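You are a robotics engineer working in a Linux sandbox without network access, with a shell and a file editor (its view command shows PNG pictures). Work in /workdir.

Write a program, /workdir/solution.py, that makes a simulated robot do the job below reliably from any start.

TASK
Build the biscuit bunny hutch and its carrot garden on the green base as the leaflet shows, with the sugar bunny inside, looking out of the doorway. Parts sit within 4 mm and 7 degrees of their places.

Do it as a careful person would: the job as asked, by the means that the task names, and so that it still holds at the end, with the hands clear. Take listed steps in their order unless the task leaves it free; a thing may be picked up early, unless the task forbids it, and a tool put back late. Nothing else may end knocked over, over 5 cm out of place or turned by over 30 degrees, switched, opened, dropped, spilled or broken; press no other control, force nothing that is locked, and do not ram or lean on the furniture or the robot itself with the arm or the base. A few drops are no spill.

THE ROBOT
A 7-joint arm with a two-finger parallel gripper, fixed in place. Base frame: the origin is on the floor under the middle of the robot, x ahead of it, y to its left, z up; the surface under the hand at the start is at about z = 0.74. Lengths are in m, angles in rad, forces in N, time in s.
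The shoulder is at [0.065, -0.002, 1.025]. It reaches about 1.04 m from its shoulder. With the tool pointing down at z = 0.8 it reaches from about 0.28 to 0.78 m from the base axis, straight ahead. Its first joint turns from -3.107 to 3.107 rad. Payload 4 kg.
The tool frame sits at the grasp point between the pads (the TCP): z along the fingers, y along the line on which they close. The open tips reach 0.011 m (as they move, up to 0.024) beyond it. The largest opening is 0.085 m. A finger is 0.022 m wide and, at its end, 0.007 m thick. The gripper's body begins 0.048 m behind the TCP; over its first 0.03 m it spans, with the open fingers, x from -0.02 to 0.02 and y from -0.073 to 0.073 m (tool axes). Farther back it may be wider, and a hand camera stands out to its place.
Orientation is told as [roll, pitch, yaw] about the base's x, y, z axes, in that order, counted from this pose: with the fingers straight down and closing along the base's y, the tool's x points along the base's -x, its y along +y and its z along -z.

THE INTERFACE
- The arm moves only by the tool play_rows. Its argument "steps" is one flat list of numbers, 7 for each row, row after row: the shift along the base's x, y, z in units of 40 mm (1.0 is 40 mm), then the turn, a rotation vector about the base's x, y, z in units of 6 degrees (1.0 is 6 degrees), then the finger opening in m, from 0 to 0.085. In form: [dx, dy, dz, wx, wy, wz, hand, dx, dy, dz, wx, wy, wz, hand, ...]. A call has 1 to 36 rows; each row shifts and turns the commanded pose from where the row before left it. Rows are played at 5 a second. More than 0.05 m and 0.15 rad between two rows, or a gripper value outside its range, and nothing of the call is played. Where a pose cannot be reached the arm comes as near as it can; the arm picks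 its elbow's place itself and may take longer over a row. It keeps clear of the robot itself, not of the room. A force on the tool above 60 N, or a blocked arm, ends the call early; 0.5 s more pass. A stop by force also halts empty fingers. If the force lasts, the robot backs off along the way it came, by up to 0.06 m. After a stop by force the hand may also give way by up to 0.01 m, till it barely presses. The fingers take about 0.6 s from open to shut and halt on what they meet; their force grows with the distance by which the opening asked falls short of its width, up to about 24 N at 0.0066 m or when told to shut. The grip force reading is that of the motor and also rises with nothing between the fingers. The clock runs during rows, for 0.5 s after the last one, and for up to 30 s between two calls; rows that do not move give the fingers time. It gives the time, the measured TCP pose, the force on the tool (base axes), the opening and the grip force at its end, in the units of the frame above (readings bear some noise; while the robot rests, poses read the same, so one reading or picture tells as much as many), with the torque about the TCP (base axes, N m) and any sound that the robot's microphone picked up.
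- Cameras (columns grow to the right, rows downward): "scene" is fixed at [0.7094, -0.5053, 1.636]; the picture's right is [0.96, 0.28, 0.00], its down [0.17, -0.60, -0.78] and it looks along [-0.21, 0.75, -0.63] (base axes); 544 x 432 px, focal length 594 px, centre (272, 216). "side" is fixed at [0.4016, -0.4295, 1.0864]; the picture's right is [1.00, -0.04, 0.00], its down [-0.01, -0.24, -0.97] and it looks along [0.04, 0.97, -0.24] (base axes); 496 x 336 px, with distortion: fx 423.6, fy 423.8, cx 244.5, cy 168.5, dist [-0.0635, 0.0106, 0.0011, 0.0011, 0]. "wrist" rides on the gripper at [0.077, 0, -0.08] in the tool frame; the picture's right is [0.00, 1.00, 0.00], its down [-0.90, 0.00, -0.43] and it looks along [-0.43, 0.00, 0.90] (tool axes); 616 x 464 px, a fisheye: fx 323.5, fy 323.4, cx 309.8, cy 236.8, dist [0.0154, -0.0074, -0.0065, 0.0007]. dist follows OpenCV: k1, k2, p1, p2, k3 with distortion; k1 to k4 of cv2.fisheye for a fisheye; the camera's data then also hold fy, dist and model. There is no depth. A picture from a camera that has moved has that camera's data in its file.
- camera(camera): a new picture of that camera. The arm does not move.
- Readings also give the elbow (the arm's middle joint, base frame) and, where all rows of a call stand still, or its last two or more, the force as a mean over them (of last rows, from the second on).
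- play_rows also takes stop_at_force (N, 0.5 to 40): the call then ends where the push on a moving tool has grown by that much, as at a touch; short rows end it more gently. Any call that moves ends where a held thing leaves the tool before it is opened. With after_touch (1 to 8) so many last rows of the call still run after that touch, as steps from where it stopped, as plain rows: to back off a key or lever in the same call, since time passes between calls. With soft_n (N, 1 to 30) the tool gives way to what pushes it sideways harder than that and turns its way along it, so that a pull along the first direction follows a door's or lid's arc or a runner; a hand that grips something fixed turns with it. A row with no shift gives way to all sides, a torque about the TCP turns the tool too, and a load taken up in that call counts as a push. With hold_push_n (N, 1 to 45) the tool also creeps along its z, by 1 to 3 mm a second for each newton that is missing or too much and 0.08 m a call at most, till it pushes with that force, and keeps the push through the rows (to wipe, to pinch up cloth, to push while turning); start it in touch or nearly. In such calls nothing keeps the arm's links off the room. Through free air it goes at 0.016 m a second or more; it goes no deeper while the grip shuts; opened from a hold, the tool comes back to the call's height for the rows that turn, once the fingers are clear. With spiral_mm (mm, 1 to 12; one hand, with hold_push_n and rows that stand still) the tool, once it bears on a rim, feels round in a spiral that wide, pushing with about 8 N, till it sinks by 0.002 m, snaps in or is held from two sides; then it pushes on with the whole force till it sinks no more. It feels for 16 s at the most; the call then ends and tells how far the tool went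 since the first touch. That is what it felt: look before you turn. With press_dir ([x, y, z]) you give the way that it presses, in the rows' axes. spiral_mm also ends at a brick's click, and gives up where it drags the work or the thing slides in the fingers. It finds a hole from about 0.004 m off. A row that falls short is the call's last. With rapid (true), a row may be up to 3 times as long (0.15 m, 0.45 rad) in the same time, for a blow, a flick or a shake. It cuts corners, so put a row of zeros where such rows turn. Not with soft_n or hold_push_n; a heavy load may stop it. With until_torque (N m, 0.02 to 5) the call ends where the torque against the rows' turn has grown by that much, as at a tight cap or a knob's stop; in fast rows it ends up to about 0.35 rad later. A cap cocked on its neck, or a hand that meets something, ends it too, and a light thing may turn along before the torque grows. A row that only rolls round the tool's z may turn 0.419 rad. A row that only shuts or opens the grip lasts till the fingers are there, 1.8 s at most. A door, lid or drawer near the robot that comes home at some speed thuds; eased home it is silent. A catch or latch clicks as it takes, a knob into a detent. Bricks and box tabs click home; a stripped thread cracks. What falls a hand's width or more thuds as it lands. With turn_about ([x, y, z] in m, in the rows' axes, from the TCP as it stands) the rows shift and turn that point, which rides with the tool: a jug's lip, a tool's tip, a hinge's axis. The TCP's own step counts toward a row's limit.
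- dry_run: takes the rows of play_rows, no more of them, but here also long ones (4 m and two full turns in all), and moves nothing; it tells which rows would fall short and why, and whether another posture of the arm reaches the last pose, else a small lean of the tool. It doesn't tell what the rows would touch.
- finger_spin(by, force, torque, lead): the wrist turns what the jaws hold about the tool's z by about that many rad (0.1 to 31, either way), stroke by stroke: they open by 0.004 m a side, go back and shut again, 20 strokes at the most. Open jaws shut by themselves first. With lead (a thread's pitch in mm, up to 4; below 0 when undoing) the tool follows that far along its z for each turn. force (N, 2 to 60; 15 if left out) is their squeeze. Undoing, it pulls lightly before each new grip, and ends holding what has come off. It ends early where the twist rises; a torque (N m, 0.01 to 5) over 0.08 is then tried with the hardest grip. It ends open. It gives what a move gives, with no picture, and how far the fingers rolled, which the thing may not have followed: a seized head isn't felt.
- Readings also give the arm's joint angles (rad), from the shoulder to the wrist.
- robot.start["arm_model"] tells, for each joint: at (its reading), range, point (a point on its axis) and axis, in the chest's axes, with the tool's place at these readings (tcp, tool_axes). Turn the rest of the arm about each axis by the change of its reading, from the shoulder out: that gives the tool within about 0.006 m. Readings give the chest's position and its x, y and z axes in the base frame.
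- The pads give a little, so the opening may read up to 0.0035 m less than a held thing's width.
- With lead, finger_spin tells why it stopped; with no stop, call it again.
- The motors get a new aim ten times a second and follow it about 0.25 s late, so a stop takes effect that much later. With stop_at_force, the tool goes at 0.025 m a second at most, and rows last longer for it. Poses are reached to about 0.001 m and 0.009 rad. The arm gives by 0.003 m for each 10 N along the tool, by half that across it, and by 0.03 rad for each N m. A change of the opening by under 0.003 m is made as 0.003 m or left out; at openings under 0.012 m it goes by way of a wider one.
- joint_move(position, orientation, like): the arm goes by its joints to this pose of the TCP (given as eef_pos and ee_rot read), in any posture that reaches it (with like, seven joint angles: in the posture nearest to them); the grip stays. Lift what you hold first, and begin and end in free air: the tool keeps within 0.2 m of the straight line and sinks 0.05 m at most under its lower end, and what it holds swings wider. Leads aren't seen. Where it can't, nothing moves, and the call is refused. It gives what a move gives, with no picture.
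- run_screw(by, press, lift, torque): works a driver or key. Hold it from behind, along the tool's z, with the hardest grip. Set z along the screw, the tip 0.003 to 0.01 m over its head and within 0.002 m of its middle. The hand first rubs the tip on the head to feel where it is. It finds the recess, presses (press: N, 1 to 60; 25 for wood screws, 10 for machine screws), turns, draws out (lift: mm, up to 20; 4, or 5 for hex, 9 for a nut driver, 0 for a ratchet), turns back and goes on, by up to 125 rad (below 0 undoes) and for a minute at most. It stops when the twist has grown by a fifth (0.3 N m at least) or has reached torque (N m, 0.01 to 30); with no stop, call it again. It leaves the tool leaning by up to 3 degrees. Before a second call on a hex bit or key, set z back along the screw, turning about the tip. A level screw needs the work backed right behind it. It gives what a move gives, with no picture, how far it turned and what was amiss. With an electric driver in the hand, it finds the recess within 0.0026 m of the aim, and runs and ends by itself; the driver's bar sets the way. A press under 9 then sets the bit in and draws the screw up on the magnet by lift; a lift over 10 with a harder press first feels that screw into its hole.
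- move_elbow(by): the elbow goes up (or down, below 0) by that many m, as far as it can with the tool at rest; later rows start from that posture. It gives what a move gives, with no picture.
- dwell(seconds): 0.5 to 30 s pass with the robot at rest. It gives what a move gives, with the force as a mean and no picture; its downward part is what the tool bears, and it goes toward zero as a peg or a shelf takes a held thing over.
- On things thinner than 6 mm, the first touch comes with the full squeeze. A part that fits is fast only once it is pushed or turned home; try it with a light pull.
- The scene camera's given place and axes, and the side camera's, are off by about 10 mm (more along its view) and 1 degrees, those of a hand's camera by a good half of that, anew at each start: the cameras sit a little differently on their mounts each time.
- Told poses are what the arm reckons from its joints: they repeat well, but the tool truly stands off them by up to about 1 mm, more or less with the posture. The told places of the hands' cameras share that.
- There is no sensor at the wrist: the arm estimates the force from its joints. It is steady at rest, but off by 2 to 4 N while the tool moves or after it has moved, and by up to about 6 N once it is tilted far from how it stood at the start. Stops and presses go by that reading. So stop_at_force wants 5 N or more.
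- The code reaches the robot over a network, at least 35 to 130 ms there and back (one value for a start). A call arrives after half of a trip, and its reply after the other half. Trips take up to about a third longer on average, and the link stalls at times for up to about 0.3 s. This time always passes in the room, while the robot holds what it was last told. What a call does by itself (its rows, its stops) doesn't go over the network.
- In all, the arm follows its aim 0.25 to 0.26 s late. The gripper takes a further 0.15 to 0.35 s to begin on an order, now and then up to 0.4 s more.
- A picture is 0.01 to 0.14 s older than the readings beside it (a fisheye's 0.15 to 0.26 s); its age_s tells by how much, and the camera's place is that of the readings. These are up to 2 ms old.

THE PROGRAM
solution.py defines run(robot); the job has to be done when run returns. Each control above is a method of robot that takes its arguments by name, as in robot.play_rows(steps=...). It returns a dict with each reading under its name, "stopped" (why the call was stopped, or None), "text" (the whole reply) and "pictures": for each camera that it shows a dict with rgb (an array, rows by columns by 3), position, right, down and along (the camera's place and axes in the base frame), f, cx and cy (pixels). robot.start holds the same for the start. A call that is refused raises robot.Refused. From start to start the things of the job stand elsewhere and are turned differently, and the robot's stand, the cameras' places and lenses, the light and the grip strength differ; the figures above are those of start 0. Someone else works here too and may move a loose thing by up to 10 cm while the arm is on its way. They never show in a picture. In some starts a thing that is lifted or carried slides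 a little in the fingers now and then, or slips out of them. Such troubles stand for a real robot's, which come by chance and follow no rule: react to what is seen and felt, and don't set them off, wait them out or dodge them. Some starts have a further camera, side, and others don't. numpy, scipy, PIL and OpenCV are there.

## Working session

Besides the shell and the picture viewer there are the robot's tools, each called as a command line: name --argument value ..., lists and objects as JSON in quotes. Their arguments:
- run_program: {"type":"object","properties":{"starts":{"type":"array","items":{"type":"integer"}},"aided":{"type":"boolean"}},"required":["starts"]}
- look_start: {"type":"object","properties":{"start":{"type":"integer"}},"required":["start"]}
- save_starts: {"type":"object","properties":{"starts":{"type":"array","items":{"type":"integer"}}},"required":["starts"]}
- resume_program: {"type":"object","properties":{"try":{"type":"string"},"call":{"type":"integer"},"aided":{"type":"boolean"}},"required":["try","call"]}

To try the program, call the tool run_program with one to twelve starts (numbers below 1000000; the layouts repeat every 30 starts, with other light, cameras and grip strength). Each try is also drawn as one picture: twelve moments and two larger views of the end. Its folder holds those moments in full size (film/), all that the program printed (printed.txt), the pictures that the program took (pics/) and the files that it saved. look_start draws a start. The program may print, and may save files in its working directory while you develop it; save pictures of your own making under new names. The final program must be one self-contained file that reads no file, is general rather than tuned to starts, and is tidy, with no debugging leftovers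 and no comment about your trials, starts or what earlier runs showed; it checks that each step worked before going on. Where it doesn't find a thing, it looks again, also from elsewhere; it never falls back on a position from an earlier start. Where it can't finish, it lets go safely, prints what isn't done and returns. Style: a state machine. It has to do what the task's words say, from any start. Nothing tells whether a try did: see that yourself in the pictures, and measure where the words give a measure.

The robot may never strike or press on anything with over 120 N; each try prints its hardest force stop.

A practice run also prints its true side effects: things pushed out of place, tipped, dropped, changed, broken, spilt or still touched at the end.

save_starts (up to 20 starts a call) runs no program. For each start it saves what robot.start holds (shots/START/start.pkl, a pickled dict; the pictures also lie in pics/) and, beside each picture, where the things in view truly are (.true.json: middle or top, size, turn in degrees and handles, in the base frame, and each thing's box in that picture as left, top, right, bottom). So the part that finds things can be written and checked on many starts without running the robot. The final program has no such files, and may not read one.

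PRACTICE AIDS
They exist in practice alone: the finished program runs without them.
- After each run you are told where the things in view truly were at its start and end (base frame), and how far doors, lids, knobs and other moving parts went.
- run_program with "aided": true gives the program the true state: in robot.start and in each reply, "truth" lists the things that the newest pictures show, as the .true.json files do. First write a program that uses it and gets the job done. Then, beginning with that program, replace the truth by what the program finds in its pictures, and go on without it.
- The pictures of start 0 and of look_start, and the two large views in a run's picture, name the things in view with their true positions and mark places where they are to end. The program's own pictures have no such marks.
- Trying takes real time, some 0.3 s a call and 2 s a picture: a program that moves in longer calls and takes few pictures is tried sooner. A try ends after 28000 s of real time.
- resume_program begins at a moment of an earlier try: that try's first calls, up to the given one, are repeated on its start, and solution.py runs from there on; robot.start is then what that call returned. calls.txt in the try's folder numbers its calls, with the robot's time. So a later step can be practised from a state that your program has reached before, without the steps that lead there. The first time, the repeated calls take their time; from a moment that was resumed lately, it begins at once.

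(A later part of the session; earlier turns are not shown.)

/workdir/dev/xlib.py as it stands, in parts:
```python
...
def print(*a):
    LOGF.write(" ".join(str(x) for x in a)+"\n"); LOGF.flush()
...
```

View /workdir/view/end360.png

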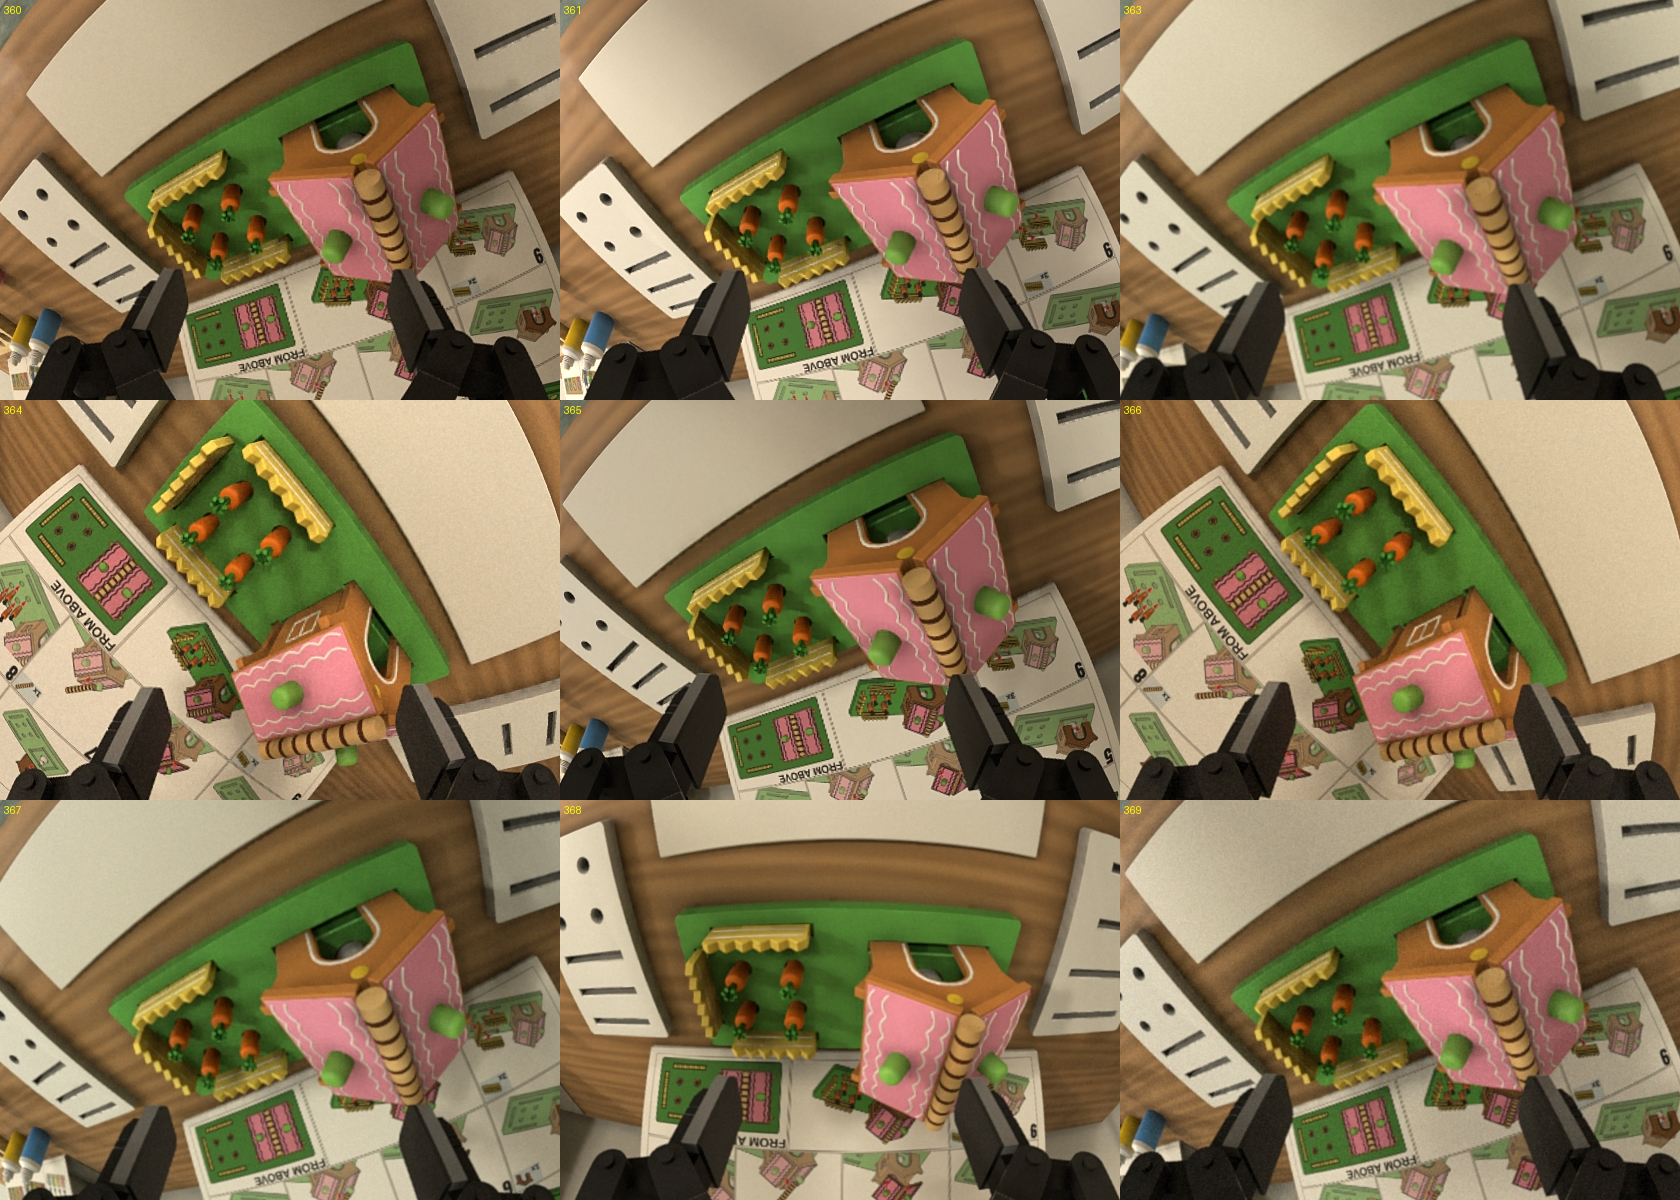

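View /workdir/view/s360.png

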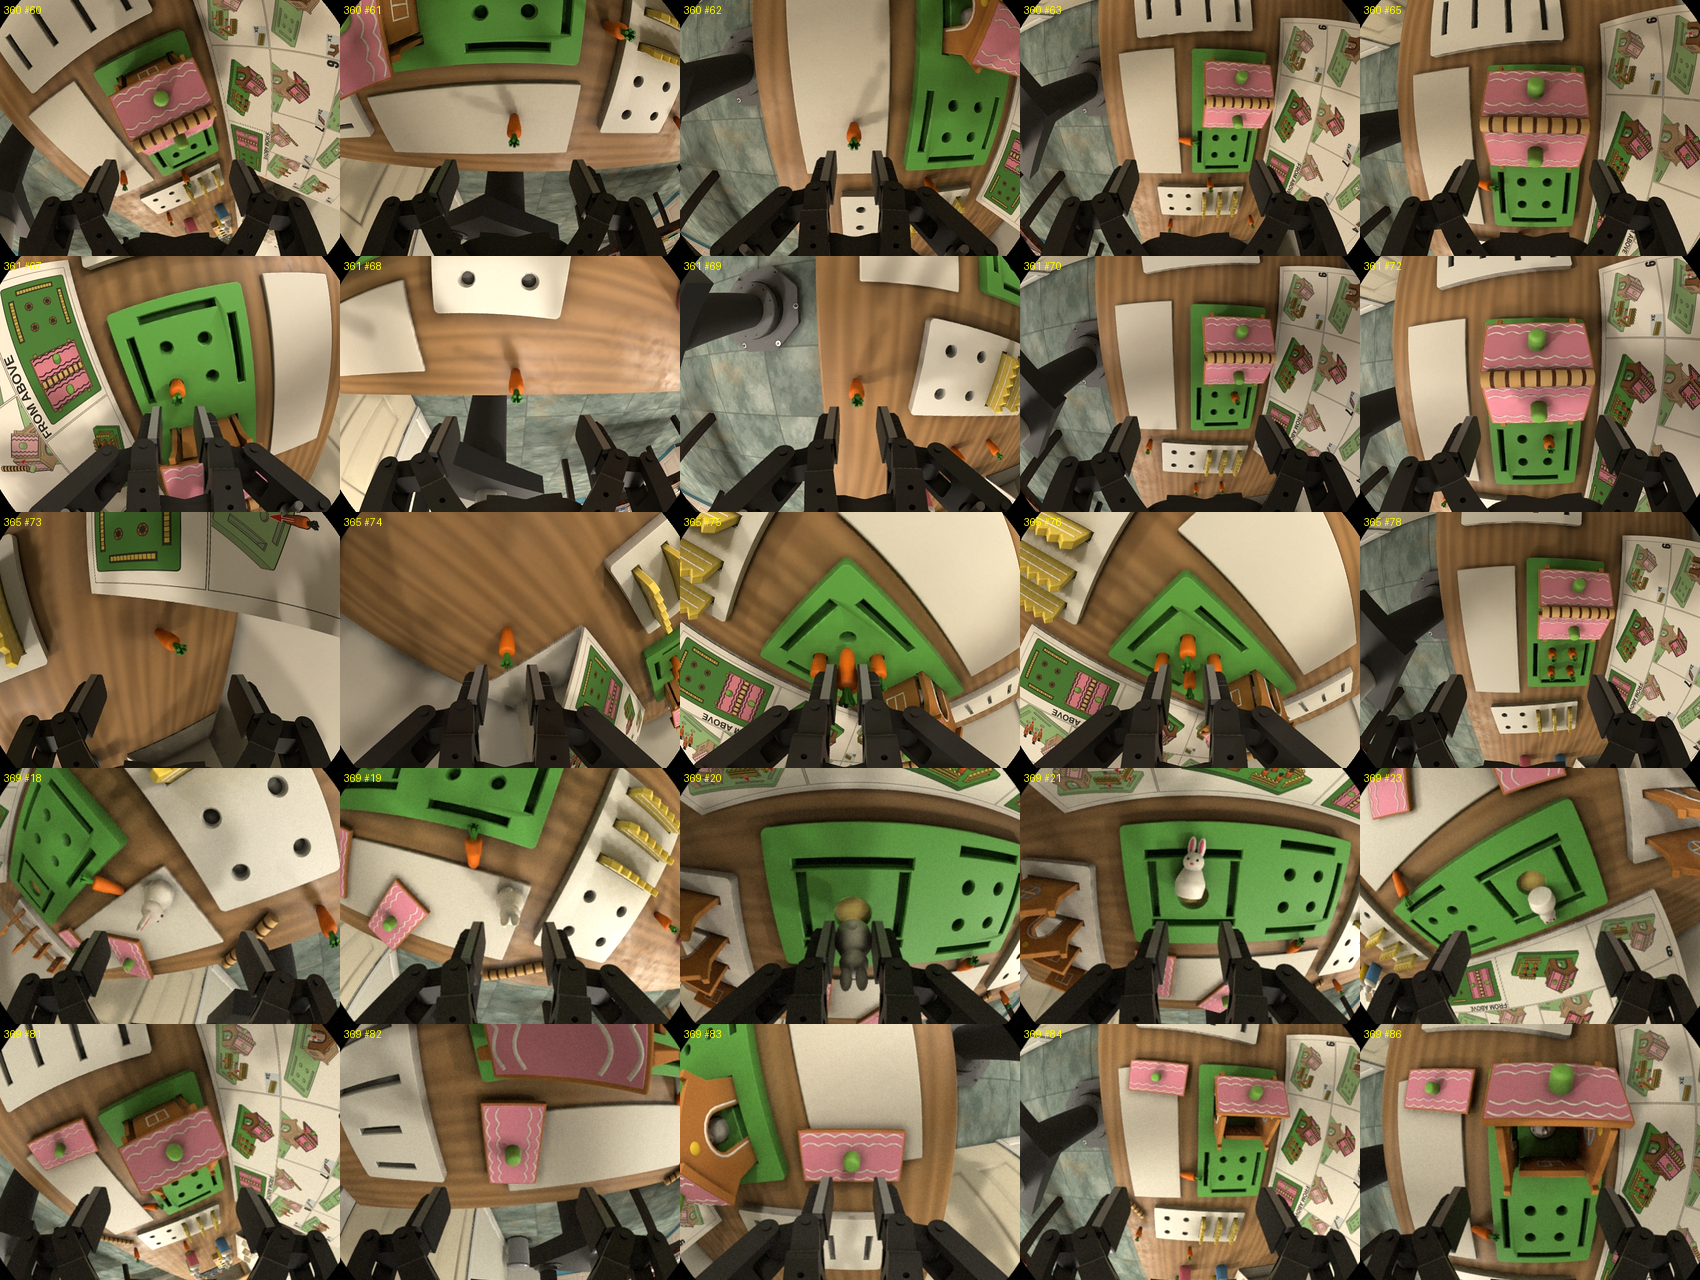

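```bash
cd /workdir && md5sum solution.py runs/060_start369/solution.py && grep -n -i "DEV\b\|truth\|open(\|pickle\|_note\|start [0-9]" solution.py; python -c "import solution; print(callable(solution.run))"; rm -rf __pycache__
```

```text
82c1686a1aa8767fc763af46df1d2a90  solution.py
82c1686a1aa8767fc763af46df1d2a90  runs/060_start369/solution.py
True
```

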